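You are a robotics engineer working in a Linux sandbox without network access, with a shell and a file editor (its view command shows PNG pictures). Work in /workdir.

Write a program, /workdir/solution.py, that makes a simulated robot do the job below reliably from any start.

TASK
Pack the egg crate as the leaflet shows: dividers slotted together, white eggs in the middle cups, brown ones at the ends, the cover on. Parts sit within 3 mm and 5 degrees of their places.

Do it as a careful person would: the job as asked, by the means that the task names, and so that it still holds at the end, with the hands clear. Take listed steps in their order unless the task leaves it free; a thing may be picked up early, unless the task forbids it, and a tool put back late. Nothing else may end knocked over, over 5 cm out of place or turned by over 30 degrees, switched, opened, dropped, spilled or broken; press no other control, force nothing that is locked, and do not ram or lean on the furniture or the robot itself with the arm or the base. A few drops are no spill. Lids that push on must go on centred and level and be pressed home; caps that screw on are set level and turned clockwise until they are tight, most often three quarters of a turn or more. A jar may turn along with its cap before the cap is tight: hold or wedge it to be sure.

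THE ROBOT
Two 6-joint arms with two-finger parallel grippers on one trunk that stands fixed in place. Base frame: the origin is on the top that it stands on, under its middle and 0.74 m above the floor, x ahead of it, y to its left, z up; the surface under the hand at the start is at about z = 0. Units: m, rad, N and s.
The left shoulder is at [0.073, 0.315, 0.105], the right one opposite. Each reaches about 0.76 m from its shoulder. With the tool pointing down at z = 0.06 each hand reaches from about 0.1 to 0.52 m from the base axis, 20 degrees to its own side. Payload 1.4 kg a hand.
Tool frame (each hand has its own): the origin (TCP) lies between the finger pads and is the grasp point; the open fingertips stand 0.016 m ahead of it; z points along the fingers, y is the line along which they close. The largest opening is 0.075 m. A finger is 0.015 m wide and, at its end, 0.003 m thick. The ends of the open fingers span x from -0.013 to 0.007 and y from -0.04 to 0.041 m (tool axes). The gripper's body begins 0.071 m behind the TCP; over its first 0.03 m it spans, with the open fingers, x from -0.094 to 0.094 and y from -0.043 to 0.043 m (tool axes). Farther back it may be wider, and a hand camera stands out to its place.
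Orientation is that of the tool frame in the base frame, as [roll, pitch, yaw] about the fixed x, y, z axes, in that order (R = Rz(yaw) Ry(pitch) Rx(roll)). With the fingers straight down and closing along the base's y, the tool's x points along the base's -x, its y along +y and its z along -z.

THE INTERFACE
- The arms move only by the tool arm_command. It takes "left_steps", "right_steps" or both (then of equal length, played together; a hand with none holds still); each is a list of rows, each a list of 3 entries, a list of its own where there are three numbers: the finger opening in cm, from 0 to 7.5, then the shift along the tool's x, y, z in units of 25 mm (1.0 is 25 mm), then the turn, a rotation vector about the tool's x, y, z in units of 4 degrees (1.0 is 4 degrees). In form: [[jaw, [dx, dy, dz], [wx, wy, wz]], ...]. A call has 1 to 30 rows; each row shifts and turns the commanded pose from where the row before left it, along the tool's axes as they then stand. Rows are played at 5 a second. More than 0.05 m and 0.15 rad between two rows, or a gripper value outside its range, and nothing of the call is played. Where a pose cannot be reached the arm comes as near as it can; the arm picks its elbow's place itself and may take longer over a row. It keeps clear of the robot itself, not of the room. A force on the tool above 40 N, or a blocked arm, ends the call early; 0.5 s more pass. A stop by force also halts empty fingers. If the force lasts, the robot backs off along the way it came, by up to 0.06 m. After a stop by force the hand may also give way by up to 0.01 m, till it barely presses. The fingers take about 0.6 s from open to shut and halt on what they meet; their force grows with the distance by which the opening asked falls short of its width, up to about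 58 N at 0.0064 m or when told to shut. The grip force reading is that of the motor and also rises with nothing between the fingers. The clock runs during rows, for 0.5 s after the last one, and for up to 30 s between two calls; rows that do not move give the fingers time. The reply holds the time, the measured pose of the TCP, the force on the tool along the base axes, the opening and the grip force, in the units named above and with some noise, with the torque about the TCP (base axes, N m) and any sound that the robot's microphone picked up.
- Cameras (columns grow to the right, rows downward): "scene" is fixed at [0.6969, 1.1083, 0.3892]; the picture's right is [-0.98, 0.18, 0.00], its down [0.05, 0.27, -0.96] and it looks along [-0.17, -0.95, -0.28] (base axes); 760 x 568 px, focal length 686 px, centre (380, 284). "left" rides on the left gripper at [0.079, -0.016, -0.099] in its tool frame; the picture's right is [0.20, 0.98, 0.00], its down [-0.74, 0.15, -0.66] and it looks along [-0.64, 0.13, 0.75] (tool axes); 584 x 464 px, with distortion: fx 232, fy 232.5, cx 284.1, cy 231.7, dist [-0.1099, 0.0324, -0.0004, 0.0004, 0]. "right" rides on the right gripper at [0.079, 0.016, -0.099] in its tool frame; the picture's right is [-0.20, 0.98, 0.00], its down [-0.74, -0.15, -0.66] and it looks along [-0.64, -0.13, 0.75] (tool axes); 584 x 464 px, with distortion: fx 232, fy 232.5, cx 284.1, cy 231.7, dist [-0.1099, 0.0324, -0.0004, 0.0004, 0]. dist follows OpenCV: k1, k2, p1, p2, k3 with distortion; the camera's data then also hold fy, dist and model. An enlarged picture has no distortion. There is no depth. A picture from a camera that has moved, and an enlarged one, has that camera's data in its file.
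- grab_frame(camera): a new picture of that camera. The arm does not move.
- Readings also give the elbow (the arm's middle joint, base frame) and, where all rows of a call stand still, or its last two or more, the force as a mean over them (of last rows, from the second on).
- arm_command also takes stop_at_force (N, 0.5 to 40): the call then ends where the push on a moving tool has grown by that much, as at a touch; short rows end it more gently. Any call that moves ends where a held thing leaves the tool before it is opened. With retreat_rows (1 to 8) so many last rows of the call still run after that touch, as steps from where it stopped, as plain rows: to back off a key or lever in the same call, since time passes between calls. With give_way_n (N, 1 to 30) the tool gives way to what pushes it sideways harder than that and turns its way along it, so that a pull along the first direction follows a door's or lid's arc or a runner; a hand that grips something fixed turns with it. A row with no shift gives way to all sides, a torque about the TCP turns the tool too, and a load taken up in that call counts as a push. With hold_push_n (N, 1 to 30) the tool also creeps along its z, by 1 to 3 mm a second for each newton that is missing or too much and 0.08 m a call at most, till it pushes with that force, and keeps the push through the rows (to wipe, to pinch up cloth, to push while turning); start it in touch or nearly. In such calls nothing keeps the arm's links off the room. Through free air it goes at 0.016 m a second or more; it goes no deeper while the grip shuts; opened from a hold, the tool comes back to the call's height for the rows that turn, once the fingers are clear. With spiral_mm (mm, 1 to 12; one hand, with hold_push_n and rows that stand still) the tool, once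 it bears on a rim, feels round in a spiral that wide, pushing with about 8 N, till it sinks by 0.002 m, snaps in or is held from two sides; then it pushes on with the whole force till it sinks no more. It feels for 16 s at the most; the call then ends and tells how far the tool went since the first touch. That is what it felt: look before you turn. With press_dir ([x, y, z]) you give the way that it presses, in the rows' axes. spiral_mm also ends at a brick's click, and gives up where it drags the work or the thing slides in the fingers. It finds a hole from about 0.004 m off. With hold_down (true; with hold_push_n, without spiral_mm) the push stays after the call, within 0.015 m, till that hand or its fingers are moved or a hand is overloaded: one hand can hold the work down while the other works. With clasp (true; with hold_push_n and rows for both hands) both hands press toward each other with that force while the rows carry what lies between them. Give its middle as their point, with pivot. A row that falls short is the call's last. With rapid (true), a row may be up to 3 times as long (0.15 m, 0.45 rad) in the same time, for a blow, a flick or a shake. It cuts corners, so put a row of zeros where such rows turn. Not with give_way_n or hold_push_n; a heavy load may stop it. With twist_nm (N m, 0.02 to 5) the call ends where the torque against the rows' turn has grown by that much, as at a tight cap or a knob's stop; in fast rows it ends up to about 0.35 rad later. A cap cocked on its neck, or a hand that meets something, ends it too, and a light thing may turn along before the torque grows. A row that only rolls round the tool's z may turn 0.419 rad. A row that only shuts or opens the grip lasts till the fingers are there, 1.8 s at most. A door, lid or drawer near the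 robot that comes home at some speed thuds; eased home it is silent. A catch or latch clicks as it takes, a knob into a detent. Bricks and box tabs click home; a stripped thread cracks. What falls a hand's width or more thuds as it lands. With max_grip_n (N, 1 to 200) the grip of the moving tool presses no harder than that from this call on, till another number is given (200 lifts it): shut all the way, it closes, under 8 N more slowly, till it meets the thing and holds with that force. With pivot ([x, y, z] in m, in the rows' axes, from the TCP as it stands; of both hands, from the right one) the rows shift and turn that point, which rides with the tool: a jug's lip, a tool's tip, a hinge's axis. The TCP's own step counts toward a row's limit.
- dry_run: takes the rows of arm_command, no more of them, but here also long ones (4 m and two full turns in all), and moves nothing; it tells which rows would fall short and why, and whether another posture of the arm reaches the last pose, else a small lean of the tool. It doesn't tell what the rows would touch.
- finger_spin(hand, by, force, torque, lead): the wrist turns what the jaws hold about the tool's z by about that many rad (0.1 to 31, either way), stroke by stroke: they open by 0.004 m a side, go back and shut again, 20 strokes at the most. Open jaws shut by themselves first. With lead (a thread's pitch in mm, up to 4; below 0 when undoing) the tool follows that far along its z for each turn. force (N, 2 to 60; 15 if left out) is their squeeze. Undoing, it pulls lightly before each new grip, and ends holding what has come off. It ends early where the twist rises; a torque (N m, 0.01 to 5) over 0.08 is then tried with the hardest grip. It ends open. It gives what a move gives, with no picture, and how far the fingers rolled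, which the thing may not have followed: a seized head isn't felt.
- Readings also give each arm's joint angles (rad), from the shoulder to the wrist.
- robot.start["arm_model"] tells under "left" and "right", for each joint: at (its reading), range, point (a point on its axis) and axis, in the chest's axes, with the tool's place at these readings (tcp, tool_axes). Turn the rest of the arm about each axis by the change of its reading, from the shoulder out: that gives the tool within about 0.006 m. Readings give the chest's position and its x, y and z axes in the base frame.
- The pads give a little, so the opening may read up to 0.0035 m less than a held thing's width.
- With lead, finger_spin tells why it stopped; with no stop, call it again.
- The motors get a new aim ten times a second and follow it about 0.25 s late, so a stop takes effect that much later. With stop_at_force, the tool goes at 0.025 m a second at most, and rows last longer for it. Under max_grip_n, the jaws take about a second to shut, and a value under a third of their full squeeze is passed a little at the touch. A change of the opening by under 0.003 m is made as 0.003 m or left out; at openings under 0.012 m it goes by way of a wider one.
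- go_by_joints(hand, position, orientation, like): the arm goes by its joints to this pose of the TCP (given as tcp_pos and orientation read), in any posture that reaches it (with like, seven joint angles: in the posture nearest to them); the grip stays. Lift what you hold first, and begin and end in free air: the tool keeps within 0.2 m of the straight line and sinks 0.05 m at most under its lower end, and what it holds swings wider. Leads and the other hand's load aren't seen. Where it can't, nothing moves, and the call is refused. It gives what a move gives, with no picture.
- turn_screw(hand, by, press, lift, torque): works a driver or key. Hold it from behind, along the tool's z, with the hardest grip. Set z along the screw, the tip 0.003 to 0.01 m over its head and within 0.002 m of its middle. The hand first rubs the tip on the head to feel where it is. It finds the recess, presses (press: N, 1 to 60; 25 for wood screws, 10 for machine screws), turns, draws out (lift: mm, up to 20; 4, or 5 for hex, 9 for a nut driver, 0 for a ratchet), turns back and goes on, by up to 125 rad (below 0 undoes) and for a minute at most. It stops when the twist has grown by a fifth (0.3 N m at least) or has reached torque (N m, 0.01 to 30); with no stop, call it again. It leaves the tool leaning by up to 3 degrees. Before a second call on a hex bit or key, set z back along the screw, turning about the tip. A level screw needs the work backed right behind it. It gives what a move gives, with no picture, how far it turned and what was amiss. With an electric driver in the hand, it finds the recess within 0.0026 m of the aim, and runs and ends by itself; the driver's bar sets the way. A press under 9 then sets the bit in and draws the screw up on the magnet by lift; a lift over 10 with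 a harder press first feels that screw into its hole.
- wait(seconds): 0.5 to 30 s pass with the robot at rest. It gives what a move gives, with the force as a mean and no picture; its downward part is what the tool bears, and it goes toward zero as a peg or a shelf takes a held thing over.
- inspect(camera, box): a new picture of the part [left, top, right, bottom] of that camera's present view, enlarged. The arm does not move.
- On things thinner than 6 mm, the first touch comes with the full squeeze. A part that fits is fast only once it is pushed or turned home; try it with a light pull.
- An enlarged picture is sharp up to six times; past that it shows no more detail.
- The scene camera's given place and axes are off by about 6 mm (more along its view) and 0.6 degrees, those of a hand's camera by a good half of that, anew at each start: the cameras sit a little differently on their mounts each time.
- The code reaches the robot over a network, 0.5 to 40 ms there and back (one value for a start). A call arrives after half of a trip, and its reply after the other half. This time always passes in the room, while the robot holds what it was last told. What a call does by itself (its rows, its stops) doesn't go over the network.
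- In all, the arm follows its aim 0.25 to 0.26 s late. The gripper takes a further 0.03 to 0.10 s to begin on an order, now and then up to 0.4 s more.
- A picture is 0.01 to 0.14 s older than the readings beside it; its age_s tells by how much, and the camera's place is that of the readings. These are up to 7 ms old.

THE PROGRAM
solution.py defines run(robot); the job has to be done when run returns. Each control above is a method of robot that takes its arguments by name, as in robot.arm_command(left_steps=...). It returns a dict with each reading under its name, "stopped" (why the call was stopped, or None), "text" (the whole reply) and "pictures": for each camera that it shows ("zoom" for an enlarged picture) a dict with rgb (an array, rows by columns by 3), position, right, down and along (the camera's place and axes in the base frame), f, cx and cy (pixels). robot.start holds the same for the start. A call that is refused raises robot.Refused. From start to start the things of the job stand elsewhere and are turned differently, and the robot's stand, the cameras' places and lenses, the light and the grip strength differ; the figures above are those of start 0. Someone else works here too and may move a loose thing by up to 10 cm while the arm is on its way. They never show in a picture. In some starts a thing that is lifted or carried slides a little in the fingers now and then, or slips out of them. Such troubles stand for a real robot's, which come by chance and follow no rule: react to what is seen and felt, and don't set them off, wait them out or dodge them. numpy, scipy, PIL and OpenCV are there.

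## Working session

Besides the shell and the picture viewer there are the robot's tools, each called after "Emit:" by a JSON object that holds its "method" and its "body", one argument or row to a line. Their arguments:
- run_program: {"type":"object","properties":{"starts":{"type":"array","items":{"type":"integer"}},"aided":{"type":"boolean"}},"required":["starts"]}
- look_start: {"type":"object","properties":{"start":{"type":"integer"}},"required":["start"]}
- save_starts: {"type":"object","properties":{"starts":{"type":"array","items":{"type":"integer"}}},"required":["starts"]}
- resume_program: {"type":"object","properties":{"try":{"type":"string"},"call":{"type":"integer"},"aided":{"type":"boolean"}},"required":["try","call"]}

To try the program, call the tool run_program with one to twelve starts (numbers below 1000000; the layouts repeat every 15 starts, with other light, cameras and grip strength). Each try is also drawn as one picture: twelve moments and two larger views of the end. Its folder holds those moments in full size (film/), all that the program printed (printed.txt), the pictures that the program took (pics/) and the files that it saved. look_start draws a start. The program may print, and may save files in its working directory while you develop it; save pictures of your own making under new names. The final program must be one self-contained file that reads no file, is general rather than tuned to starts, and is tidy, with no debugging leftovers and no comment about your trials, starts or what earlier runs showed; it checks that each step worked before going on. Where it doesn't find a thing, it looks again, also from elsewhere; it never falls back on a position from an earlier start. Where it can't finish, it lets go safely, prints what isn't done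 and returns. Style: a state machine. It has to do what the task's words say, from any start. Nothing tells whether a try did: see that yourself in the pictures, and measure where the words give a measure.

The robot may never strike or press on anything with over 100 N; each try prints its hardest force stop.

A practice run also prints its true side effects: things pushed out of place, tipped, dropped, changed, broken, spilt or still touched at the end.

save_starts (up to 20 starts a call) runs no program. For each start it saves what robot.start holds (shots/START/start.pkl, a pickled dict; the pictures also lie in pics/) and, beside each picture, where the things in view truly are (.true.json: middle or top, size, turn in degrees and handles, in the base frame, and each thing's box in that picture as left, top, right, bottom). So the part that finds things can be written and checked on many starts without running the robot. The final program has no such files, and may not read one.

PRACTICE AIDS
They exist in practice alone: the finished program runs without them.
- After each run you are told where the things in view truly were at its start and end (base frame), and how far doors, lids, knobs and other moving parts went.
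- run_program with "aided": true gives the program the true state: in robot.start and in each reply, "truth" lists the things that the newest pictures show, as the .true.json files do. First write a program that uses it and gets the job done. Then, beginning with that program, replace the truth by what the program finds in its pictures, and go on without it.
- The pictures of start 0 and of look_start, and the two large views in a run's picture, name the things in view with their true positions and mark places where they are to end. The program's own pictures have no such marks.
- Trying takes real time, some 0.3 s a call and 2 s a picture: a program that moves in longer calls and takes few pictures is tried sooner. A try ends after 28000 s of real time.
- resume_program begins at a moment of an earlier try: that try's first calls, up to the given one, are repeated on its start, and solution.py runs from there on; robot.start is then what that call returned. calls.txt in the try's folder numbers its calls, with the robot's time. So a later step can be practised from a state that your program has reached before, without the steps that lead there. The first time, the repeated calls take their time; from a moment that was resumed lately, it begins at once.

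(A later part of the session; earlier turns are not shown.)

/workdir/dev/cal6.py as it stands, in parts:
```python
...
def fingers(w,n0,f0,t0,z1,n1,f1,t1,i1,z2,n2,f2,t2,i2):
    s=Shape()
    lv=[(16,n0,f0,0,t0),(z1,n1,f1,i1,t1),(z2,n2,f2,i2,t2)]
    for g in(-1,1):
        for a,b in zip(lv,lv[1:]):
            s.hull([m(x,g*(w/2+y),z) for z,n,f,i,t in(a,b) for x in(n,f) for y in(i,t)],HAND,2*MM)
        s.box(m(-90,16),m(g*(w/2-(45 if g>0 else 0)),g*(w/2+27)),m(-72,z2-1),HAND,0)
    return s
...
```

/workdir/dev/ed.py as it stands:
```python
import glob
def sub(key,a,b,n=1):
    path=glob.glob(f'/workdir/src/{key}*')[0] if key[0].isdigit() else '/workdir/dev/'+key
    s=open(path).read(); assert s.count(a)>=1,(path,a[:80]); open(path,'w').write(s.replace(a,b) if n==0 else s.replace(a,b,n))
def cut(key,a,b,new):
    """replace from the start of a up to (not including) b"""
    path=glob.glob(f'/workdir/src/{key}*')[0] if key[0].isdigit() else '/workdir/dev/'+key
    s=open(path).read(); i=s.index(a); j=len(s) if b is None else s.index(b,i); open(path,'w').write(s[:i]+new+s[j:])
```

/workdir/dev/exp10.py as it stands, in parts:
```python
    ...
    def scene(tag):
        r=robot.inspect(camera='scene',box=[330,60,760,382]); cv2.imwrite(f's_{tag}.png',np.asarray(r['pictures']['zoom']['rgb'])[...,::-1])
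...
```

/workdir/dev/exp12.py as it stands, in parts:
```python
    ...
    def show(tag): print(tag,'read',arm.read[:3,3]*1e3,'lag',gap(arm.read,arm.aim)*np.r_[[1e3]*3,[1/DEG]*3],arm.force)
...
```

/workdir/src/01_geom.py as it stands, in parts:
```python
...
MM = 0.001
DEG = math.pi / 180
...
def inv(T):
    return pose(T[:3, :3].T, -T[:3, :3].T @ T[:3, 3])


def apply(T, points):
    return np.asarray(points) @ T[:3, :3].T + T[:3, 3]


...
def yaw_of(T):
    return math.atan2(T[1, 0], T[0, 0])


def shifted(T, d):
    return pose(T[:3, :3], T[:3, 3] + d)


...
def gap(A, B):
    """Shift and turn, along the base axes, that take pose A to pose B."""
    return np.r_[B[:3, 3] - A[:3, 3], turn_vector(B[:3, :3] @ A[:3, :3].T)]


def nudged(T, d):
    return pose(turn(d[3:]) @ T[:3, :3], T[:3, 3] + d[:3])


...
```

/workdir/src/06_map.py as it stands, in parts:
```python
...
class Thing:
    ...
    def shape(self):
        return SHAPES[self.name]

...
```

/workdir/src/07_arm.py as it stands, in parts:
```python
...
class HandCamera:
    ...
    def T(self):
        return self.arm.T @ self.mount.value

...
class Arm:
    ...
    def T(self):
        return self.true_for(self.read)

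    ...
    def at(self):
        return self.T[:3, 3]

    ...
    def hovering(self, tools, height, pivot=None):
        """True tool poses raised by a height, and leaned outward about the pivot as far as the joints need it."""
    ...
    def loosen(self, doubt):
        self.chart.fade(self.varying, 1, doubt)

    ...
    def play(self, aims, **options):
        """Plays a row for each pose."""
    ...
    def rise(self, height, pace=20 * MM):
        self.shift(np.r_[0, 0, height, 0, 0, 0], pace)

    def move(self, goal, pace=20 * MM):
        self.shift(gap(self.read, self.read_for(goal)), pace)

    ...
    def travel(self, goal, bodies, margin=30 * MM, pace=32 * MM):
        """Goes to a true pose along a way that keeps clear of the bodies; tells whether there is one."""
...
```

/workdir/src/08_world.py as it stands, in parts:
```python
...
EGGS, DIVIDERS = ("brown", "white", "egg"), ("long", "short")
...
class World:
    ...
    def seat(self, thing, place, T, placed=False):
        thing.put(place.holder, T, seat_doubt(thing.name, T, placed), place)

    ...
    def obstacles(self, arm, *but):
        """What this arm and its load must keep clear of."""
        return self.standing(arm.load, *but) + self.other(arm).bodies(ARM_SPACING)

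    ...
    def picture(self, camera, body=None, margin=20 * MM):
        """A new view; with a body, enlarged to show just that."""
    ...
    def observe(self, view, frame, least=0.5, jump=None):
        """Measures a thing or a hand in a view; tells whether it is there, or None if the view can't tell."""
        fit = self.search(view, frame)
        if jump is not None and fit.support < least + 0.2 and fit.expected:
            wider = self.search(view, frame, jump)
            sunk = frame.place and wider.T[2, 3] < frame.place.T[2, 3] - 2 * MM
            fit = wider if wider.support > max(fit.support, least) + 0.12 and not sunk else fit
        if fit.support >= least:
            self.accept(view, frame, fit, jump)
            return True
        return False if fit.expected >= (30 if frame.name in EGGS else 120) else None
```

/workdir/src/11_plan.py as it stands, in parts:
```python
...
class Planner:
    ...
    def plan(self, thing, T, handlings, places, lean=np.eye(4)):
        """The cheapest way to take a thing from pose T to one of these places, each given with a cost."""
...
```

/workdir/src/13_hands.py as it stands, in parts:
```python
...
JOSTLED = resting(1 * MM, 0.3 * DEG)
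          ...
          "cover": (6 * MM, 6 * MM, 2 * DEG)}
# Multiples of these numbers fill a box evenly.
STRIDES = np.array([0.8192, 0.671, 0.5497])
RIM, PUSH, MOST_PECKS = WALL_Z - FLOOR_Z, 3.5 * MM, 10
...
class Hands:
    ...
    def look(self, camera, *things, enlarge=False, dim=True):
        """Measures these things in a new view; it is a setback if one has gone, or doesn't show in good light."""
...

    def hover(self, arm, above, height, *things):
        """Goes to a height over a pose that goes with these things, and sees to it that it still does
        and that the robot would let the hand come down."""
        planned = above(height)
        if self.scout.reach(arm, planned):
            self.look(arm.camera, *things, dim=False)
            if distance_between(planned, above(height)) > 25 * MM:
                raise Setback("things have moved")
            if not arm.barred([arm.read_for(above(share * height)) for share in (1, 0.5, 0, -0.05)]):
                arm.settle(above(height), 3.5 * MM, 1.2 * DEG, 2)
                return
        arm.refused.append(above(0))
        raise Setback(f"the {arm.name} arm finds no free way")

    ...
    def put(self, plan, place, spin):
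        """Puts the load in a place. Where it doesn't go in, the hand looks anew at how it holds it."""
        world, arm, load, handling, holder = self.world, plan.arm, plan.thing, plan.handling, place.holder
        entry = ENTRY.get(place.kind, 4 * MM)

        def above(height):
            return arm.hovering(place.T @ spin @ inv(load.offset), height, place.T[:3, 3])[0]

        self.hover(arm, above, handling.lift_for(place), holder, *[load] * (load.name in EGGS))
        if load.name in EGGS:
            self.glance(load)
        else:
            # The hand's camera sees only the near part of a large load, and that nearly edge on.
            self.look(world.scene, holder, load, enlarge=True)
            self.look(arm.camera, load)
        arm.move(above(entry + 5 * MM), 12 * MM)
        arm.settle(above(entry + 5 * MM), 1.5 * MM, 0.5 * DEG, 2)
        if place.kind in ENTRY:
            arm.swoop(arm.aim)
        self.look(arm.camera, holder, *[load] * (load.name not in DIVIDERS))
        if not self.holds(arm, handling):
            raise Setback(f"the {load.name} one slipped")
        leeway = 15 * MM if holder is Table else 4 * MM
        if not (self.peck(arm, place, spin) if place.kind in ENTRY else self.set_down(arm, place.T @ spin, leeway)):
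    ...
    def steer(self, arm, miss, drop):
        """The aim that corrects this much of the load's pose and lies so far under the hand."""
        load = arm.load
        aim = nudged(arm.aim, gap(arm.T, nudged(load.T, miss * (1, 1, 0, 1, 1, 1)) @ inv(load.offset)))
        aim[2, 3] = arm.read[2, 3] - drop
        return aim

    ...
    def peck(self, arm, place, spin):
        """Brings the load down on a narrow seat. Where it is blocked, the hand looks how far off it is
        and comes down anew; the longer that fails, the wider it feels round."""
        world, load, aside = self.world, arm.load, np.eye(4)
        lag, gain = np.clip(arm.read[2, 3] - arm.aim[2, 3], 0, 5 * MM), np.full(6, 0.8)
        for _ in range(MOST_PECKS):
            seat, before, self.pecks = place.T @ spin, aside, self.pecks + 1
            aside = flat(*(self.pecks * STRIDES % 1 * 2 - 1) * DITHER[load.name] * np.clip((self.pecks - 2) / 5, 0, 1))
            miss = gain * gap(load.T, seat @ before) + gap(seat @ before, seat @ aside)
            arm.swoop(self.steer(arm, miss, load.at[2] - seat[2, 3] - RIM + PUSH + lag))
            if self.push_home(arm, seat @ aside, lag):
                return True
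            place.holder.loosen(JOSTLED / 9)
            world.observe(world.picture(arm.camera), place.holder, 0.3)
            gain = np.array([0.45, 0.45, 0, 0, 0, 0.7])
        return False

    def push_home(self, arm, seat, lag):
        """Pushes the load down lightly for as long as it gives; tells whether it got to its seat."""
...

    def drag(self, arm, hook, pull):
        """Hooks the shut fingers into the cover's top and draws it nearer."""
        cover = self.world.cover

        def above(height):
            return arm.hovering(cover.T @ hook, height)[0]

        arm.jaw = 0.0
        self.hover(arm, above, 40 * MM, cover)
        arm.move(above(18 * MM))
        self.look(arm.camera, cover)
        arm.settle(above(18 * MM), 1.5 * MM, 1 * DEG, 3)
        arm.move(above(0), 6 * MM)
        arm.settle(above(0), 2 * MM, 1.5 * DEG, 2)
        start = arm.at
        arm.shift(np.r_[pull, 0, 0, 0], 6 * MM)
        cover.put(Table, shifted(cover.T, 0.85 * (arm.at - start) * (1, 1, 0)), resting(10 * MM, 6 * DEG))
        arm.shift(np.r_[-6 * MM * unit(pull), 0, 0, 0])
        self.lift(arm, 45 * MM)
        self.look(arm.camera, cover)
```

```bash
cd /workdir; python3 - <<'E'
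exec(open('/workdir/dev/ed.py').read())
sub('13','''            # The hand's camera sees only the near part of a large load, and that nearly edge on.
            self.look(world.scene, holder, load, enlarge=True)
            self.look(arm.camera, load)
''','''            self.show(arm, holder)
''')
sub('13','''    def hover(self''','''    def show(self, arm, holder):
        """Lets the scene camera measure a large load, since the hand's camera sees only its near part.
        A divider is turned for that if it would show edge on."""
        world, load, start = self.world, arm.load, arm.T
        sight = load.at - world.scene.T[:3, 3]
        facing = math.remainder(yaw_of(load.T) - math.atan2(sight[1], sight[0]), math.pi)
        yaws = sorted((FACING - facing, -FACING - facing), key=abs) * (load.name in DIVIDERS and abs(facing) < 0.75 * FACING)
        goals = (nudged(load.T, np.r_[0, 0, 10 * MM, 0, 0, yaw]) @ inv(load.offset) for yaw in yaws)
        moved = any(arm.travel(arm.hovering(goal, 0.0)[0], world.obstacles(arm)) for goal in goals)
        if moved:
            self.look(arm.camera, holder)
        self.look(world.scene, holder, load, enlarge=True)
        self.look(arm.camera, load)
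        if moved:
            arm.move(start)

    def hover(self''')
sub('13','''# Multiples of these''','''# The angle to the line of sight at which a divider shows well enough.
FACING = 35 * DEG
# Multiples of these''')
cut('13','''            if self.push_home(arm''','''    def drag(self''','''            height = self.push_on(arm, seat @ aside, lag)
            if height < 4 * MM:
                arm.rise(arm.read[2, 3] - arm.aim[2, 3] - lag)
                return True
            if height < RIM - PUSH:
                # One end has gone in alone, so the load has turned in the fingers.
                break
            place.holder.loosen(JOSTLED / 9)
            world.observe(world.picture(arm.camera), place.holder, 0.3)
            gain = np.array([0.45, 0.45, 0, 0, 0, 0.7])
        return False

    def push_on(self, arm, seat, lag):
        """Pushes the load down for as long as it gives, lightly near the rim; tells its height over the seat."""
        before, height = RIM, arm.load.at[2] - seat[2, 3]
        while before - height > 1.2 * MM and height > -1 * MM:
            push = np.interp(height, (RIM / 3, RIM - PUSH), (3 * PUSH, PUSH))
            aim = self.steer(arm, 0.4 * gap(arm.load.T, seat), push + lag)
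            arm.play([shifted(aim, Z * push / 3), aim, aim])
            before, height = height, arm.load.at[2] - seat[2, 3]
        return height

''')
sub('13','''        world, arm, load, handling, holder = self.world, plan.arm, plan.thing, plan.handling, place.holder''','''        world, arm, load, handling, holder = self.world, plan.arm, plan.thing, plan.handling, place.holder''')
sub('08','''            sunk = frame.place and wider.T[2, 3] < frame.place.T[2, 3] - 2 * MM
''','''            lowest = [apply(T, frame.shape.points)[:, 2].min() for T in (wider.T, frame.place.T)] if frame.place else (0, 0)
            sunk = lowest[0] < lowest[1] - 2 * MM
''')
E
sed -n 68,90p src/01_geom.py; grep -n "def yaw_of" -A3 src/01_geom.py
```

```text
    axis = np.cross(a, b)
    return turn(unit(axis if np.linalg.norm(axis) > 1e-9 else np.cross(a, [0.6, 0.8, 0.1])) * angle(a, b))


def gap(A, B):
    """Shift and turn, along the base axes, that take pose A to pose B."""
    return np.r_[B[:3, 3] - A[:3, 3], turn_vector(B[:3, :3] @ A[:3, :3].T)]


def nudged(T, d):
    return pose(turn(d[3:]) @ T[:3, :3], T[:3, 3] + d[:3])


def between(A, B, share):
    return nudged(A, gap(A, B) * share)


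def down(yaw, tilt=0.0, lean=0.0):
    """Tool axes: fingers down, the camera behind the heading `yaw`; `tilt` swings the fingers toward
    the heading and `lean` to its left."""
    return turn(Z * yaw) @ turn(-Y * tilt) @ turn(X * lean) @ np.diag([-1.0, 1.0, -1.0])

49:def yaw_of(T):
50-    return math.atan2(T[1, 0], T[0, 0])
51-
52-
```

```bash
cd /workdir && ls && ls dev src runs | head -120 && cat dev/build.sh && wc -l src/*
```

```text
__pycache__
bak
dev
pics
runs
shots
solution.py
src
start0
v
dev:
build.sh
cal3.py
cal4.py
cal5.py
cal6.py
cal7.py
cal_crate.py
cal_rest.py
cal_rest2.py
col.py
drop.py
ed.py
err2.py
err3.py
err4.py
err5.py
errmodel.py
exp1.py
exp10.py
exp11.py
exp12.py
exp13.py
exp14.py
exp15.py
exp16.py
exp17.py
exp18.py
exp19.py
exp2.py
exp3.py
exp4.py
exp5.py
exp6.py
exp7.py
exp8.py
exp9.py
fake.py
guard.pkl
hooks.py
job.py
kin0.py
lab.py
lib.py
mont.py
pk.py
pk2.py
plot.py
sh.sh
sum.py
sum.sh
t1.py
t10.py
t11.py
t12.py
t13.py
t14.py
t15.py
t16.py
t17.py
t18.py
t19.py
t2.py
t20.py
t3.py
t4.py
t5.py
t6.py
t7.py
t8.py
t9.py
util.py
vm.py

runs:
002_start0
003_start0
004_start0
005_start8
006_start2
007_start0
008_start0
008_start16
009_start0
010_start0
010_start1
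011_start0
011_start1
012_start1
012_start2
013_start1
013_start2
013_start4
014_start1
014_start2
014_start4
015_start1
015_start2
015_start4
017_start0
017_start1
017_start10
017_start11
017_start12
017_start14
017_start28
017_start3
017_start5
017_start6
017_start8
017_start9
018_start0
018_start14
018_start8
018_start9
019_start2
020_start0
020_start3
020_start6
020_start8
#!/bin/sh
# usage: build.sh [extra dev files]
cd /workdir; cat src/[01]*.py "$@" > solution.py; python3 -m py_compile solution.py && wc -l solution.py
    89 src/01_geom.py
   199 src/02_shape.py
   239 src/03_view.py
    89 src/04_parts.py
   138 src/05_robot.py
   139 src/06_map.py
   293 src/07_arm.py
   144 src/08_world.py
   103 src/09_find.py
   222 src/10_survey.py
   226 src/11_plan.py
   118 src/12_scout.py
   256 src/13_hands.py
   184 src/14_job.py
  2439 total
```

```bash
cd /workdir && cat src/13_hands.py
```

```text
# ---------------------------------------------------------------- taking and putting

# How a thing may lie in the fingers when they have shut, and how it may slide later; about the TCP.
GRIPPED = {"flat": spread(mm(1, 0.3, 1), np.array([0.6, 0.7, 0.3]) * DEG), "round": spread(mm(1, 0.5, 1), 2 * DEG)}
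SLID = {"flat": spread(mm(4, 0.3, 4), np.array([1, 5, 0.4]) * DEG), "round": spread(mm(4, 0.5, 4), 8 * DEG)}
KNOCKED, TILTED = spread(mm(3, 3, 4), 6 * DEG), spread(1 * MM, 8 * DEG)
JOSTLED = resting(1 * MM, 0.3 * DEG)
# The height over its seat at which a thing may first touch, and how widely it feels round when blocked.
ENTRY = {"long": 19 * MM, "short": 26 * MM, "cover": 20 * MM}
DITHER = {"long": (1 * MM, 0.9 * MM, 0.55 * DEG), "short": (1 * MM, 0.9 * MM, 0.9 * DEG),
          "cover": (6 * MM, 6 * MM, 2 * DEG)}
# The angle to the line of sight at which a divider shows well enough.
FACING = 35 * DEG
# Multiples of these numbers fill a box evenly.
STRIDES = np.array([0.8192, 0.671, 0.5497])
RIM, PUSH, MOST_PECKS = WALL_Z - FLOOR_Z, 3.5 * MM, 10


def build(thing):
    return "round" if thing.name in EGGS else "flat"


def slide(load):
    """How a thing may have slid in the fingers, along the base axes."""
    return turned(about(SLID[build(load)], load.offset[:3, 3]), load.holder.T)


def misfit(thing, place):
    """The distance and the angle by which a thing is off a place."""
    off = inv(place.T) @ thing.T
    spin = 0 if thing.name in EGGS else abs(math.remainder(yaw_of(off), math.pi))
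    return np.linalg.norm(off[:3, 3]), max(angle(off[:3, 2], Z), spin)


def sits(thing, place):
    distance, tilt = misfit(thing, place)
    return distance < 2.6 * MM and tilt < 3.5 * DEG


class Hands:
    """Takes things up and puts them down, looking as it goes."""

    def __init__(self, world, survey, scout):
        self.world, self.survey, self.scout = world, survey, scout
        self.pecks = 0

    def look(self, camera, *things, enlarge=False, dim=True):
        """Measures these things in a new view; it is a setback if one has gone, or doesn't show in good light."""
        world, things = self.world, [thing for thing in things if thing is not Table]
        view = world.picture(camera, Body(Group([thing.body() for thing in things]), np.eye(4)) if enlarge else None)
        for thing in things:
            if thing in world.arms:
                world.observe(view, thing)
                continue
            if thing.holder in world.arms:
                world.observe(view, thing, 0.42, slide(thing))
                continue
            if thing in world.large and thing.holder is Table:
                seen = self.survey.follow(view, thing, dim)
            elif thing.name in DIVIDERS and thing.holder is world.crate:
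                # Deep in its grooves it shows too little to be missed; only a clear fit counts.
                seen = world.observe(view, thing, 0.5, turned(ASKEW, thing.T)) or None
            elif thing.name in DIVIDERS:
                seen = world.observe(view, thing, 0.42, turned(ASKEW, thing.T))
                thing.found = seen is not False or dim
            else:
                seen = world.observe(view, thing, 0.35, KNOCKED)
                thing.found = seen is not False or thing is world.cover
            if not thing.found or seen is False and not dim:
                raise Setback(f"the {thing.name} one isn't where it was")

    def glance(self, egg):
        """Adds the scene camera's view of an egg, whose tilt toward the hand's camera hardly shows in that."""
        world = self.world
        world.observe(world.picture(world.scene, egg.body()), egg, 0.6, TILTED)

    def show(self, arm, holder):
        """Lets the scene camera measure a large load, since the hand's camera sees only its near part.
        A divider is turned for that if it would show edge on."""
        world, load, start = self.world, arm.load, arm.T
        sight = load.at - world.scene.T[:3, 3]
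        facing = math.remainder(yaw_of(load.T) - math.atan2(sight[1], sight[0]), math.pi)
        yaws = sorted((FACING - facing, -FACING - facing), key=abs) * (load.name in DIVIDERS and abs(facing) < 0.75 * FACING)
        goals = (nudged(load.T, np.r_[0, 0, 10 * MM, 0, 0, yaw]) @ inv(load.offset) for yaw in yaws)
        moved = any(arm.travel(arm.hovering(goal, 0.0)[0], world.obstacles(arm)) for goal in goals)
        if moved:
            self.look(arm.camera, holder)
        self.look(world.scene, holder, load, enlarge=True)
        self.look(arm.camera, load)
        if moved:
            arm.move(start)

    def hover(self, arm, above, height, *things):
        """Goes to a height over a pose that goes with these things, and sees to it that it still does
        and that the robot would let the hand come down."""
        planned = above(height)
        if self.scout.reach(arm, planned):
            self.look(arm.camera, *things, dim=False)
            if distance_between(planned, above(height)) > 25 * MM:
                raise Setback("things have moved")
            if not arm.barred([arm.read_for(above(share * height)) for share in (1, 0.5, 0, -0.05)]):
                arm.settle(above(height), 3.5 * MM, 1.2 * DEG, 2)
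                return
        arm.refused.append(above(0))
        raise Setback(f"the {arm.name} arm finds no free way")

    def lift(self, arm, height):
        arm.move(arm.hovering(arm.T, height)[0], 12 * MM)

    def holds(self, arm, handling):
        return max(handling.width - 5 * MM, 0.4 * MM) < arm.width < handling.width + 4 * MM

    def take(self, plan):
        arm, thing, handling = plan.arm, plan.thing, plan.handling

        def above(height):
            return arm.hovering(thing.T @ plan.hold, height)[0]

        if thing.name in EGGS and angle(thing.T[:3, 2], Z) > 5 * DEG:
            self.glance(thing)
        arm.jaw = handling.opening
        self.hover(arm, above, handling.lift, arm, thing.holder, thing)
        arm.move(above(2 * MM))
        self.look(arm.camera, thing.holder, thing)
        arm.settle(above(0), 1.2 * MM, 0.7 * DEG, 4)
        # Shutting centres the thing, and squares it if it is flat.
        off = gap(np.eye(4), inv(arm.T) @ above(0)) * ((1, 0, 1, 0, 1, 0) if build(thing) == "flat" else (1, 0, 1, 1, 1, 1))
        in_hand = nudged(np.eye(4), off) @ inv(plan.hold)
        arm.grip(0, handling.force)
        if not self.holds(arm, handling):
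            arm.grip(handling.opening)
            thing.loosen(turned(ASKEW, thing.T) if thing.name in DIVIDERS else KNOCKED)
            raise Setback(f"the grip on the {thing.name} one failed")
        thing.put(arm, in_hand, about(GRIPPED[build(thing)], in_hand[:3, 3]))
        arm.load, self.pecks = thing, 0
        self.lift(arm, handling.lift + 5 * MM)
        if not self.holds(arm, handling):
            raise Setback(f"the {thing.name} one slipped")
        self.look(arm.camera, thing)

    def put(self, plan, place, spin):
        """Puts the load in a place. Where it doesn't go in, the hand looks anew at how it holds it."""
        world, arm, load, handling, holder = self.world, plan.arm, plan.thing, plan.handling, place.holder
        entry = ENTRY.get(place.kind, 4 * MM)

        def above(height):
            return arm.hovering(place.T @ spin @ inv(load.offset), height, place.T[:3, 3])[0]

        self.hover(arm, above, handling.lift_for(place), holder, *[load] * (load.name in EGGS))
        if load.name in EGGS:
            self.glance(load)
        else:
            self.show(arm, holder)
        arm.move(above(entry + 5 * MM), 12 * MM)
        arm.settle(above(entry + 5 * MM), 1.5 * MM, 0.5 * DEG, 2)
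        if place.kind in ENTRY:
            arm.swoop(arm.aim)
        self.look(arm.camera, holder, *[load] * (load.name not in DIVIDERS))
        if not self.holds(arm, handling):
            raise Setback(f"the {load.name} one slipped")
        leeway = 15 * MM if holder is Table else 4 * MM
        if not (self.peck(arm, place, spin) if place.kind in ENTRY else self.set_down(arm, place.T @ spin, leeway)):
            self.lift(arm, handling.lift_for(place))
            load.loosen(slide(load))
            if holder is world.crate:
                holder.loosen(JOSTLED)
            raise Setback(f"the {load.name} one doesn't go in")
        arm.load = None
        world.seat(load, place, place.offset @ spin, placed=True)
        arm.grip(handling.release)
        self.lift(arm, handling.lift)
        self.look(arm.camera, holder, load)

    def put_back(self, plan):
        """Sets the load down where it was taken, or else where it is."""
        arm = plan.arm
        arm.travel(arm.hovering(plan.origin @ inv(plan.thing.offset), plan.handling.lift)[0], self.world.obstacles(arm))
        self.set_down(arm, shifted(plan.thing.T, Z * (plan.origin[2, 3] - plan.thing.at[2])), 15 * MM, 40)
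        arm.load, plan.thing.found = None, False
        arm.grip(plan.handling.opening)
        self.lift(arm, plan.handling.lift)

    def steer(self, arm, miss, drop):
        """The aim that corrects this much of the load's pose and lies so far under the hand."""
        load = arm.load
        aim = nudged(arm.aim, gap(arm.T, nudged(load.T, miss * (1, 1, 0, 1, 1, 1)) @ inv(load.offset)))
        aim[2, 3] = arm.read[2, 3] - drop
        return aim

    def set_down(self, arm, seat, leeway, steps=8):
        """Lowers the load until it bears lightly; tells whether that is within the leeway of its seat."""
        stalls = 0
        for _ in range(steps):
            before = arm.load.at[2]
            aim = self.steer(arm, 0.6 * gap(arm.load.T, seat), 6.5 * MM)
            arm.play([between(arm.aim, aim, 0.5), aim, aim])
            stalls = stalls + 1 if before - arm.load.at[2] < 1.2 * MM else 0
            if stalls and arm.load.at[2] - seat[2, 3] < (4 * MM if stalls < 3 else leeway):
                arm.rise(3 * MM)
                return True
        return False

    def peck(self, arm, place, spin):
        """Brings the load down on a narrow seat. Where it is blocked, the hand looks how far off it is
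        and comes down anew; the longer that fails, the wider it feels round."""
        world, load, aside = self.world, arm.load, np.eye(4)
        lag, gain = np.clip(arm.read[2, 3] - arm.aim[2, 3], 0, 5 * MM), np.full(6, 0.8)
        for _ in range(MOST_PECKS):
            seat, before, self.pecks = place.T @ spin, aside, self.pecks + 1
            aside = flat(*(self.pecks * STRIDES % 1 * 2 - 1) * DITHER[load.name] * np.clip((self.pecks - 2) / 5, 0, 1))
            miss = gain * gap(load.T, seat @ before) + gap(seat @ before, seat @ aside)
            arm.swoop(self.steer(arm, miss, load.at[2] - seat[2, 3] - RIM + PUSH + lag))
            height = self.push_on(arm, seat @ aside, lag)
            if height < 4 * MM:
                arm.rise(arm.read[2, 3] - arm.aim[2, 3] - lag)
                return True
            if height < RIM - PUSH:
                # One end has gone in alone, so the load has turned in the fingers.
                break
            place.holder.loosen(JOSTLED / 9)
            world.observe(world.picture(arm.camera), place.holder, 0.3)
            gain = np.array([0.45, 0.45, 0, 0, 0, 0.7])
        return False

    def push_on(self, arm, seat, lag):
        """Pushes the load down for as long as it gives, lightly near the rim; tells its height over the seat."""
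        before, height = RIM, arm.load.at[2] - seat[2, 3]
        while before - height > 1.2 * MM and height > -1 * MM:
            push = np.interp(height, (RIM / 3, RIM - PUSH), (3 * PUSH, PUSH))
            aim = self.steer(arm, 0.4 * gap(arm.load.T, seat), push + lag)
            arm.play([shifted(aim, Z * push / 3), aim, aim])
            before, height = height, arm.load.at[2] - seat[2, 3]
        return height

    def drag(self, arm, hook, pull):
        """Hooks the shut fingers into the cover's top and draws it nearer."""
        cover = self.world.cover

        def above(height):
            return arm.hovering(cover.T @ hook, height)[0]

        arm.jaw = 0.0
        self.hover(arm, above, 40 * MM, cover)
        arm.move(above(18 * MM))
        self.look(arm.camera, cover)
        arm.settle(above(18 * MM), 1.5 * MM, 1 * DEG, 3)
        arm.move(above(0), 6 * MM)
        arm.settle(above(0), 2 * MM, 1.5 * DEG, 2)
        start = arm.at
        arm.shift(np.r_[pull, 0, 0, 0], 6 * MM)
        cover.put(Table, shifted(cover.T, 0.85 * (arm.at - start) * (1, 1, 0)), resting(10 * MM, 6 * DEG))
        arm.shift(np.r_[-6 * MM * unit(pull), 0, 0, 0])
        self.lift(arm, 45 * MM)
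        self.look(arm.camera, cover)
```

```bash
cd /workdir && cat src/14_job.py; cat dev/hooks.py dev/job.py dev/lab.py
```

```text
# ---------------------------------------------------------------- the job

# Setbacks allowed since a thing last reached its goal: of one kind, and in all.
MOST_ALIKE, MOST_SETBACKS = 4, 10
MOST_STEPS, MOST_RESEATS = 300, 10


class Job:
    """The state machine: each state is a method that returns the next state."""

    def __init__(self, robot):
        self.world = World(robot)
        self.survey, self.planner = Survey(self.world), Planner(self.world)
        self.scout = Scout(self.world, self.survey)
        self.hands = Hands(self.world, self.survey, self.scout)
        self.plan, self.arm = None, None
        self.setbacks, self.unfound, self.reseats, self.inspected = [], None, 0, False

    def run(self):
        state = self.search
        for step in itertools.count():
            try:
                state = state()
            except (Setback, self.world.robot.Refused) as trouble:
                print(f"Setback: {trouble}.")
                self.setbacks.append(str(trouble))
                state = None if state == self.retire else self.recover
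            if state is None:
                return self.report()
            if self.stalled(0 if state == self.choose else 2) or step > MOST_STEPS:
                state = self.retire

    def stalled(self, grace):
        alike = max(map(self.setbacks.count, self.setbacks), default=0)
        return len(self.setbacks) > MOST_SETBACKS + grace or alike > MOST_ALIKE + grace

    def open_goals(self):
        return [goal for goal in self.world.goals if not self.fills(self.world.occupant(goal), goal)]

    def strays(self):
        return [egg for egg in self.world.named(*EGGS) if egg in self.survey.strays]

    def fills(self, thing, goal):
        return thing is not None and goal in self.world.goals and thing.name == goal.kind

    def free(self, places, thing):
        return [(place, 0.0) for place in places if place.kind in (thing.name, "egg" * (thing.name in EGGS))
                and self.world.occupant(place) is None]

    def plan_for(self, thing):
        """A plan that takes a thing to its goal, or to a rest from which it gets there more easily."""
        world, planner, goals = self.world, self.planner, self.free(self.world.goals, thing)
        plan = planner.direct(thing, goals)
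        if plan and (plan.cost < EASY or thing.name not in EGGS):
            return plan
        rests = self.free(world.cups + world.slots, thing) + goals * (thing.name in EGGS)
        if thing is world.cover and planner.can_take(thing):
            rests = planner.table_spots(self.scout.views_toward(thing))
        return cheapest([plan, planner.by_way_of(thing, rests, goals)])

    # ---- states

    def search(self):
        """Looks about until every thing is found, or there is nowhere left to look from."""
        for view in self.scout.views(self.arm):
            self.survey.take_in(view)
            if not self.survey.missing():
                break
        self.unfound = self.survey.missing()
        for thing in self.world.named(*DIVIDERS):
            self.judge(thing)
        return self.choose

    def choose(self):
        """Decides on the next thing to move, in the leaflet's order."""
        world, goals = self.world, self.open_goals()
        if self.arm and self.arm.load:
            return self.put
        if not goals:
            return self.retire
        if self.survey.missing() != self.unfound:
            return self.search
        if not world.crate.known:
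            self.unfound = None
            raise Setback("the crate isn't found")
        kind = goals[0].kind
        if kind == "cover" and not self.inspected:
            return self.inspect
        if kind in EGGS and self.strays():
            return self.examine
        things = [thing for thing in world.named(*(EGG_COUNT if kind in EGGS else [kind]))
                  if thing.known and not self.fills(thing, thing.place)]
        things.sort(key=lambda thing: (thing.place is not None, thing.name != "white"))
        for thing in things:
            self.plan = self.plan_for(thing)
            if self.plan:
                return self.take
        if kind == "cover" and things:
            return self.drag
        self.unfound = None
        self.survey.strays.update(things)
        raise Setback(f"no {kind} one can be brought to its place")

    def examine(self):
        egg = self.strays()[0]
        self.scout.examine(egg)
        self.judge(egg)
        return self.choose

    def take(self):
        self.arm = self.plan.arm
        try:
            self.hands.take(self.plan)
        except Setback:
            self.planner.failed.append(self.plan.thing.T @ self.plan.hold)
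            raise
        return self.put

    def put(self):
        world, arm, handling, load = self.world, self.arm, self.plan.handling, self.arm.load
        places = [(self.plan.place, 0.0)] + [(place, 2.0) for place, _ in self.free(world.goals, load) if self.plan.place in world.goals]
        places += [(place, 6.0) for place, _ in self.free(world.cups + world.slots, load)]
        seat = self.planner.seat(arm, handling, [entry for entry in places if entry[0].holder.known])
        if seat is None:
            self.planner.failed.append(self.plan.origin @ self.plan.hold)
            self.hands.put_back(self.plan)
            raise Setback(f"there is no way to put the {load.name} one in")
        self.inspected &= load is world.cover
        self.hands.put(self.plan, *seat)
        self.judge(load)
        if self.fills(load, load.place):
            self.setbacks.clear()
        return self.choose

    def judge(self, thing):
        """Takes a thing's place from it if it doesn't sit well there, so that it is put in anew."""
        if thing.place in self.world.goals and not sits(thing, thing.place) and self.reseats < MOST_RESEATS:
            print(f"The {thing.name} one doesn't sit well.")
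            thing.place, self.reseats = None, self.reseats + 1

    def drag(self):
        self.arm, hook, pull = self.planner.hook()
        self.hands.drag(self.arm, hook, pull)
        return self.choose

    def inspect(self):
        """Looks the packed crate over from two sides before the cover goes on."""
        world, crate = self.world, self.world.crate
        for egg in world.named(*EGGS):
            egg.loosen(about(spread(0.0, 4 * DEG), -EGG_PIVOT))
        for self.arm in self.scout.visit(crate, crate.at + Z * 38 * MM, 2):
            self.hands.look(self.arm.camera, crate, *world.contents(crate), enlarge=True, dim=False)
        for thing in world.contents(crate):
            self.judge(thing)
        self.inspected = True
        return self.choose

    def recover(self):
        """Finds out what the hand still holds and gets it clear."""
        arm, backed = self.arm, [arm for arm in self.world.arms if arm.back_off()]
        if arm is not None:
            if arm.load and not self.hands.holds(arm, self.plan.handling):
                arm.load.put(Table, arm.load.T, np.eye(6))
                arm.load.found, arm.load = False, None
            if arm.at[2] < 0.12 and arm not in backed:
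                self.hands.lift(arm, 50 * MM)
        return self.choose

    def retire(self):
        """Leaves the hands empty and clear."""
        if self.arm is not None:
            if self.arm.load:
                self.hands.put_back(self.plan)
            self.scout.raise_arm(self.arm)

    def report(self):
        left = [goal.kind for goal in self.open_goals()]
        print(f"Not done: {', '.join(left)} not in place." if left else "The crate is packed.")


def run(robot):
    Job(robot).run()


# ======== DEV HOOKS
import pickle as _pk, time as _tm
np.set_printoptions(precision=2,suppress=True,linewidth=170)
def fmt(d): return '('+' '.join(f'{x*1e3:.1f}' for x in d[:3])+' | '+' '.join(f'{x/DEG:.2f}' for x in d[3:])+')'
def truth_T(th,z=0): return flat(th['centre'][0],th['centre'][1],th['yaw']*DEG,z)
import builtins as _bi
_LOG=open('log.txt','w')
def print(*a,**k): _bi.print(*a,**k,file=_LOG,flush=True)
_N=[0]; OBS=[]; CASES=[]; LAST={}
import sys as _sys, types as _ty
_m=_ty.ModuleType('sol'); _sys.modules['sol']=_m
for _c in (Shape,EggShape,Group,Body): _c.__module__='sol'; setattr(_m,_c.__name__,_c)
_vinit=View.__init__
def _vinit2(self,picture): _vinit(self,picture); self.picture=picture; self.truth=LAST.get('truth')
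View.__init__=_vinit2
CAP=[1000]
class Spy:
    def __init__(s,r): s.r=r; s.start=r.start; s.Refused=r.Refused; s.n=0
    def __getattr__(s,k):
        def f(**a):
            if s.n>CAP[0]: raise RuntimeError('call cap')
            out=getattr(s.r,k)(**a); s.n+=1; LAST['n']=s.n
            if out.get('truth'): LAST['any']=out['truth']
            if out.get('pictures'): LAST['truth']=out.get('truth')
            for key in out:
                if any(x in key for x in('sound','heard','reach','short','microphone')) and 'every row' not in key: print('   !!',key,out[key])
            return out
        return f
def true_things(name=''):
    t=LAST.get('truth') or []
    t=t['things'] if isinstance(t,dict) else t
    return [x for x in t if name in x['name']]
def dev_run(body):
    def run(robot):
        t=robot.start.get('truth'); ALL['start']=(t['things'] if isinstance(t,dict) and 'things' in t else t['scene']['things'] if isinstance(t,dict) else t)
        try: body(Spy(robot))
        finally: _pk.dump(OBS,open('obs.pkl','wb')); _pk.dump(CASES,open('cases.pkl','wb'))
    return run
def _draw(view,body,others):
    e=Edges(view,body,others)
    if not hasattr(view,'canvas'): view.canvas=view.rgb.copy()
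    if not len(e): return
    px=view.project(apply(body.T,e.points)); f,m=e.search(body.T,1.5,0.6)
    for p,q,mm_ in zip(px,f,m):
        ok=mm_>0.4 and np.linalg.norm(p-q)<1.05
        cv2.circle(view.canvas,(int(p[0]*16),int(p[1]*16)),11,(0,255,0) if ok else (255,0,0),-1,cv2.LINE_AA,4)
def _name(shape):
    for k,v in SHAPES.items():
        if v is shape: return k
    return 'G:'+_name(shape.bodies[0].shape) if isinstance(shape,Group) else 'hand'
_sp=search_pose; SAVE=[1]
def search_pose(view,body,doubt,others=()):
    fit=_sp(view,body,doubt,others)
    if not hasattr(view,'n'): _N[0]+=1; view.n=_N[0]
    who=_sys._getframe(1).f_code.co_name
    if who!='search': print(f'     {who} v{view.n} {view.camera.name} {_name(body.shape)} at {fit.T[:3,3]*1e3} s{fit.support:.2f} n{fit.count}'+(f' axis {fit.T[:3,2]}' if who=='refined' else ''))
    if who in('confirm','count_eggs','refined') and fit.support>.4 or not hasattr(view,'canvas'):
        _draw(view,Body(body.shape,fit.T),others) if who!='search' else setattr(view,'canvas',view.rgb.copy()); cv2.imwrite(f'v{view.n:03d}.jpg',view.canvas[...,::-1],[1,92])
    return fit
_search=World.search
def _search2(self,view,frame,extra=0.0):
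    fit=_search(self,view,frame,extra)
    b=frame.body()
    print(f'   see v{view.n} {view.camera.name} {frame.name}{" wide" if np.any(extra) else ""}: s{fit.support:.2f} n{fit.count} {fmt(gap(b.T,fit.T))}')
    _draw(view,Body(b.shape,fit.T),self.occluders(view,frame))
    cv2.imwrite(f'v{view.n:03d}.jpg',view.canvas[...,::-1],[1,92])
    if view.camera.name!='scene' and fit.info is not None and frame in self.large and frame.holder is Table or frame in self.arms and fit.info is not None:
        a=view.camera.arm; OBS.append(dict(n=view.n,arm=a.name,read=a.read.copy(),aim=a.aim.copy(),given=view.camera.given,mount=view.camera.mount.value.copy(),load=a.load and a.load.name,name=frame.name,rel=inv(view.T)@fit.T,info=turned(fit.info,view.T[:3,:3].T),s=fit.support,count=fit.count,truth=[t for t in (LAST.get('any') or []) if 'crate' in t['name'] or 'leaflet' in t['name']]))
    if SAVE[0] and frame.name in SAVE: CASES.append(dict(n=view.n,cam=view.camera.name,pic=view.picture,VT=view.T.copy(),name=frame.name,body=b,fit=fit.T,s=fit.support,doubt=self.chart.doubt(frame,view.camera)+extra,others=self.occluders(view,frame),held=getattr(frame,'holder',None) in self.arms,truth=getattr(view,'truth',None)))
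    return fit
World.search=_search2
_loosen=Thing.loosen
def _loosen2(self,doubt):
    if _sys._getframe(1).f_code.co_name=='accept': print('   JUMP',self.name)
    _loosen(self,doubt)
Thing.loosen=_loosen2
_aloosen=Arm.loosen
def _aloosen2(self,d): print('   JUMP hand'); _aloosen(self,d)
Arm.loosen=_aloosen2
ALL={}
def compare(w):
    t=list(ALL.get('start') or []); out=[]
    for th in w.things:
        if not th.known or th.name in('board','rack') or th.holder is w.rack and th.name=='short': continue
        key={'long':'long div','short':'short div','crate':'egg crate','egg':'hen'}.get(th.name,th.name)
        c=[x for x in t if key in x['name']]
        if not c: out.append(th.name+'?'); continue
        x=min(c,key=lambda x:np.linalg.norm(th.at[:2]-x['centre'][:2])); d=np.linalg.norm(th.at[:2]-x['centre'][:2])*1e3
        if th.name in EGGS: out.append(f"{th.name[0]}{d:.0f}"+('' if th.place else f"(tilt {angle(th.T[:3,2],Z)/DEG:.0f}/{x.get('tilt')} h{math.atan2(th.T[1,2],th.T[0,2])/DEG:.0f})"))
        else: out.append(f"{th.name[:4]} {d:.0f}/{math.remainder(yaw_of(th.T)/DEG-x['yaw'],180):.1f}")
    return ' '.join(out)
_play=Arm.play
VERB=[1]
def _play2(self,aims,**o):
    try: _play(self,aims,**o)
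    finally:
        if VERB[0]: print(f'      {self.name[0]} {len(aims)}r at {self.at*1e3} lag {fmt(gap(self.read,self.aim))} F{self.force} w{self.width*1e3:.1f} g{self.squeeze}')
Arm.play=_play2

_glance=Hands.glance
def _glance2(self,egg):
    a=angle(egg.T[:3,2],Z)/DEG; _glance(self,egg); print(f'   GLANCE {a:.1f} ->',_near(egg))
Hands.glance=_glance2

def _truth():
    t=LAST.get('any') or []
    return t['things'] if isinstance(t,dict) else t
def _near(thing):
    mid=apply(thing.T,(thing.shape.corners.min(0)+thing.shape.corners.max(0))/2)
    key={'long':'long div','short':'short div','crate':'egg crate','egg':'hen'}.get(thing.name,thing.name)
    c=[x for x in _truth() if key in x['name']]
    if not c: return ''
    x=min(c,key=lambda x:np.linalg.norm(mid-x['centre']))
    return f"TRUE d{(mid-x['centre'])*1e3} tilt {x.get('tilt')} (est {angle(thing.T[:3,2],Z)/DEG:.1f})"

def _wrap(name):
    f=getattr(Job,name)
    def g(self):
        print(f'== {name} call {LAST.get("n")} cpu {_tm.process_time()-_T0:.0f}')
        if name=='recover': LAST['sb']=LAST.get('sb',0)+1
        st=set(self.survey.strays); r=f(self)
        if name=='search': print('   missing',self.survey.missing(),compare(self.world))
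        if name=='choose' and r==self.take:
            p=self.plan; T=p.thing.T@p.hold
            print(f'   PLAN {p.arm.name} {p.thing.name} at {p.thing.at*1e3} {[k for k,v in globals().items() if v is p.handling][0]} cost {p.cost:.2f} tilt {angle(T[:3,2],-Z)/DEG:.0f} -> {p.place.kind} {p.place.T[:3,3]*1e3}')
        if name in('put','take'): print('   ',self.plan.thing.name,_near(self.plan.thing))
        if name=='examine':
            for t in self.world.named(*EGG_COUNT):
                if t in st and t not in self.survey.strays: print('   EXAM',t.name,getattr(t.holder,'name',''),t.place and t.place.kind,_near(t))
        if name=='inspect':
            for t in self.world.contents(self.world.crate): print('   INSP',t.name,t.place and fmt(gap(np.eye(4),inv(t.place.T)@t.T)),_near(t))
        return r
    setattr(Job,name,g)
_T0=_tm.process_time()
for _n in ('search','choose','take','put','drag','examine','inspect','recover','retire'): _wrap(_n)
_steer=Hands.steer
def _steer2(self,arm,miss,drop):
    print(f'      steer z {arm.load.at[2]*1e3:.1f} miss {fmt(miss)} drop {drop*1e3:.1f} Fz {arm.force[2]}')
    return _steer(self,arm,miss,drop)
Hands.steer=_steer2
_grip=Arm.grip
def _grip2(self,*a):
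    _grip(self,*a); print(f'      grip {a} -> {self.width*1e3:.1f} {self.squeeze}')
Arm.grip=_grip2
_look=Hands.look
def _look2(self,camera,*things,**k):
    try: _look(self,camera,*things,**k)
    finally:
        w=self.world; c=[x for x in _truth() if 'egg crate' in x['name']]
        for a in w.arms:
            if a.load and c and w.crate in things:
                th=a.load; mid=apply(th.T,(th.shape.corners.min(0)+th.shape.corners.max(0))/2)
                key={'long':'long div','short':'short div'}.get(th.name,th.name); xs=[x for x in _truth() if key in x['name']]
                if xs:
                    x=min(xs,key=lambda x:np.linalg.norm(mid-x['centre'])); C=truth_T(c[0],CRATE_FEET)
                    if C[:3,0]@w.crate.T[:3,0]<0: C=C@flat(0,0,math.pi)
                    d=apply(inv(w.crate.T),mid)-apply(inv(C),x['centre'])
                    print(f"   HELD {th.name} est-true {d*1e3} yaw {math.remainder((yaw_of(th.T)-yaw_of(w.crate.T))/DEG-x['yaw']+c[0]['yaw'],180):.1f} tilt {x.get('tilt')}/{angle(th.T[:3,2],Z)/DEG:.1f}")
Hands.look=_look2
SAVE[:]=[1,'long','short','cover']; VERB[0]=0
def _body(robot):
    job=Job(robot)
    try: job.run()
    except Exception:
        import traceback; print(traceback.format_exc()); _bi.print(traceback.format_exc()[-600:])
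    _bi.print(f'setbacks {LAST.get("sb",0)} reseats {job.reseats} open {[g.kind for g in job.open_goals()]} calls {LAST.get("n")} cpu {_tm.process_time()-_T0:.0f}')
run=dev_run(_body)

# ======== peck lab: stop after the dividers, log each push
_choose0=Job.choose
def _choose3(self):
    g=self.open_goals()
    if not (self.arm and self.arm.load) and g and g[0].kind in EGGS: return None
    return _choose0(self)
_choose3.__name__='choose'; Job.choose=_choose3
_peck=Hands.peck; PK={}
def _peck2(self,arm,place,spin):
    PK.update(h=self,arm=arm,place=place,spin=spin)
    T=place.T@spin@flat(0,0,math.pi*(arm.load.offset[0,0]<0)); out=unit((T[:3,3]-shoulder(arm.side))*(1,1,0))
    print('   PECK',arm.load.name,'radial in seat',T[:3,:3].T@out,'hold x',(inv(arm.load.offset)[0,3]*1e3).round(1),'q',inverse_kinematics(arm.read,arm.side))
    try: return _peck(self,arm,place,spin)
    finally: PK.clear()
Hands.peck=_peck2
ZOOM=[0]
def _steer3(self,arm,miss,drop):
    if PK:
        T=PK['place'].T@PK['spin']; k=flat(0,0,math.pi*(arm.load.offset[0,0]<0)); d=gap(np.eye(4),inv(T@k)@arm.load.T@k); L=HALF_LENGTH.get(arm.load.name,0.1)
        dq=(inverse_kinematics(arm.aim,arm.side)-inverse_kinematics(arm.read,arm.side))*1e3
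        stuck=miss[2]==0
        print(f"      steer{'*' if stuck else ' '} {fmt(d)} ends {(d[1]+L*d[5])*1e3:.1f} {(d[1]-L*d[5])*1e3:.1f} dq {' '.join(f'{x:.0f}' for x in dq)} F {arm.force[2]} drop {drop*1e3:.1f}"+(' -0.0 | 0.00 0.00' if stuck else ''))
        if stuck and ZOOM[0]:
            v=self.world.picture(self.world.scene,arm.load.body(),8*MM); _N[0]+=1; cv2.imwrite(f'v{_N[0]:03d}.jpg',v.rgb[...,::-1],[1,92]); print('      zoom',_N[0])
    return _steer(self,arm,miss,drop)
Hands.steer=_steer3
```

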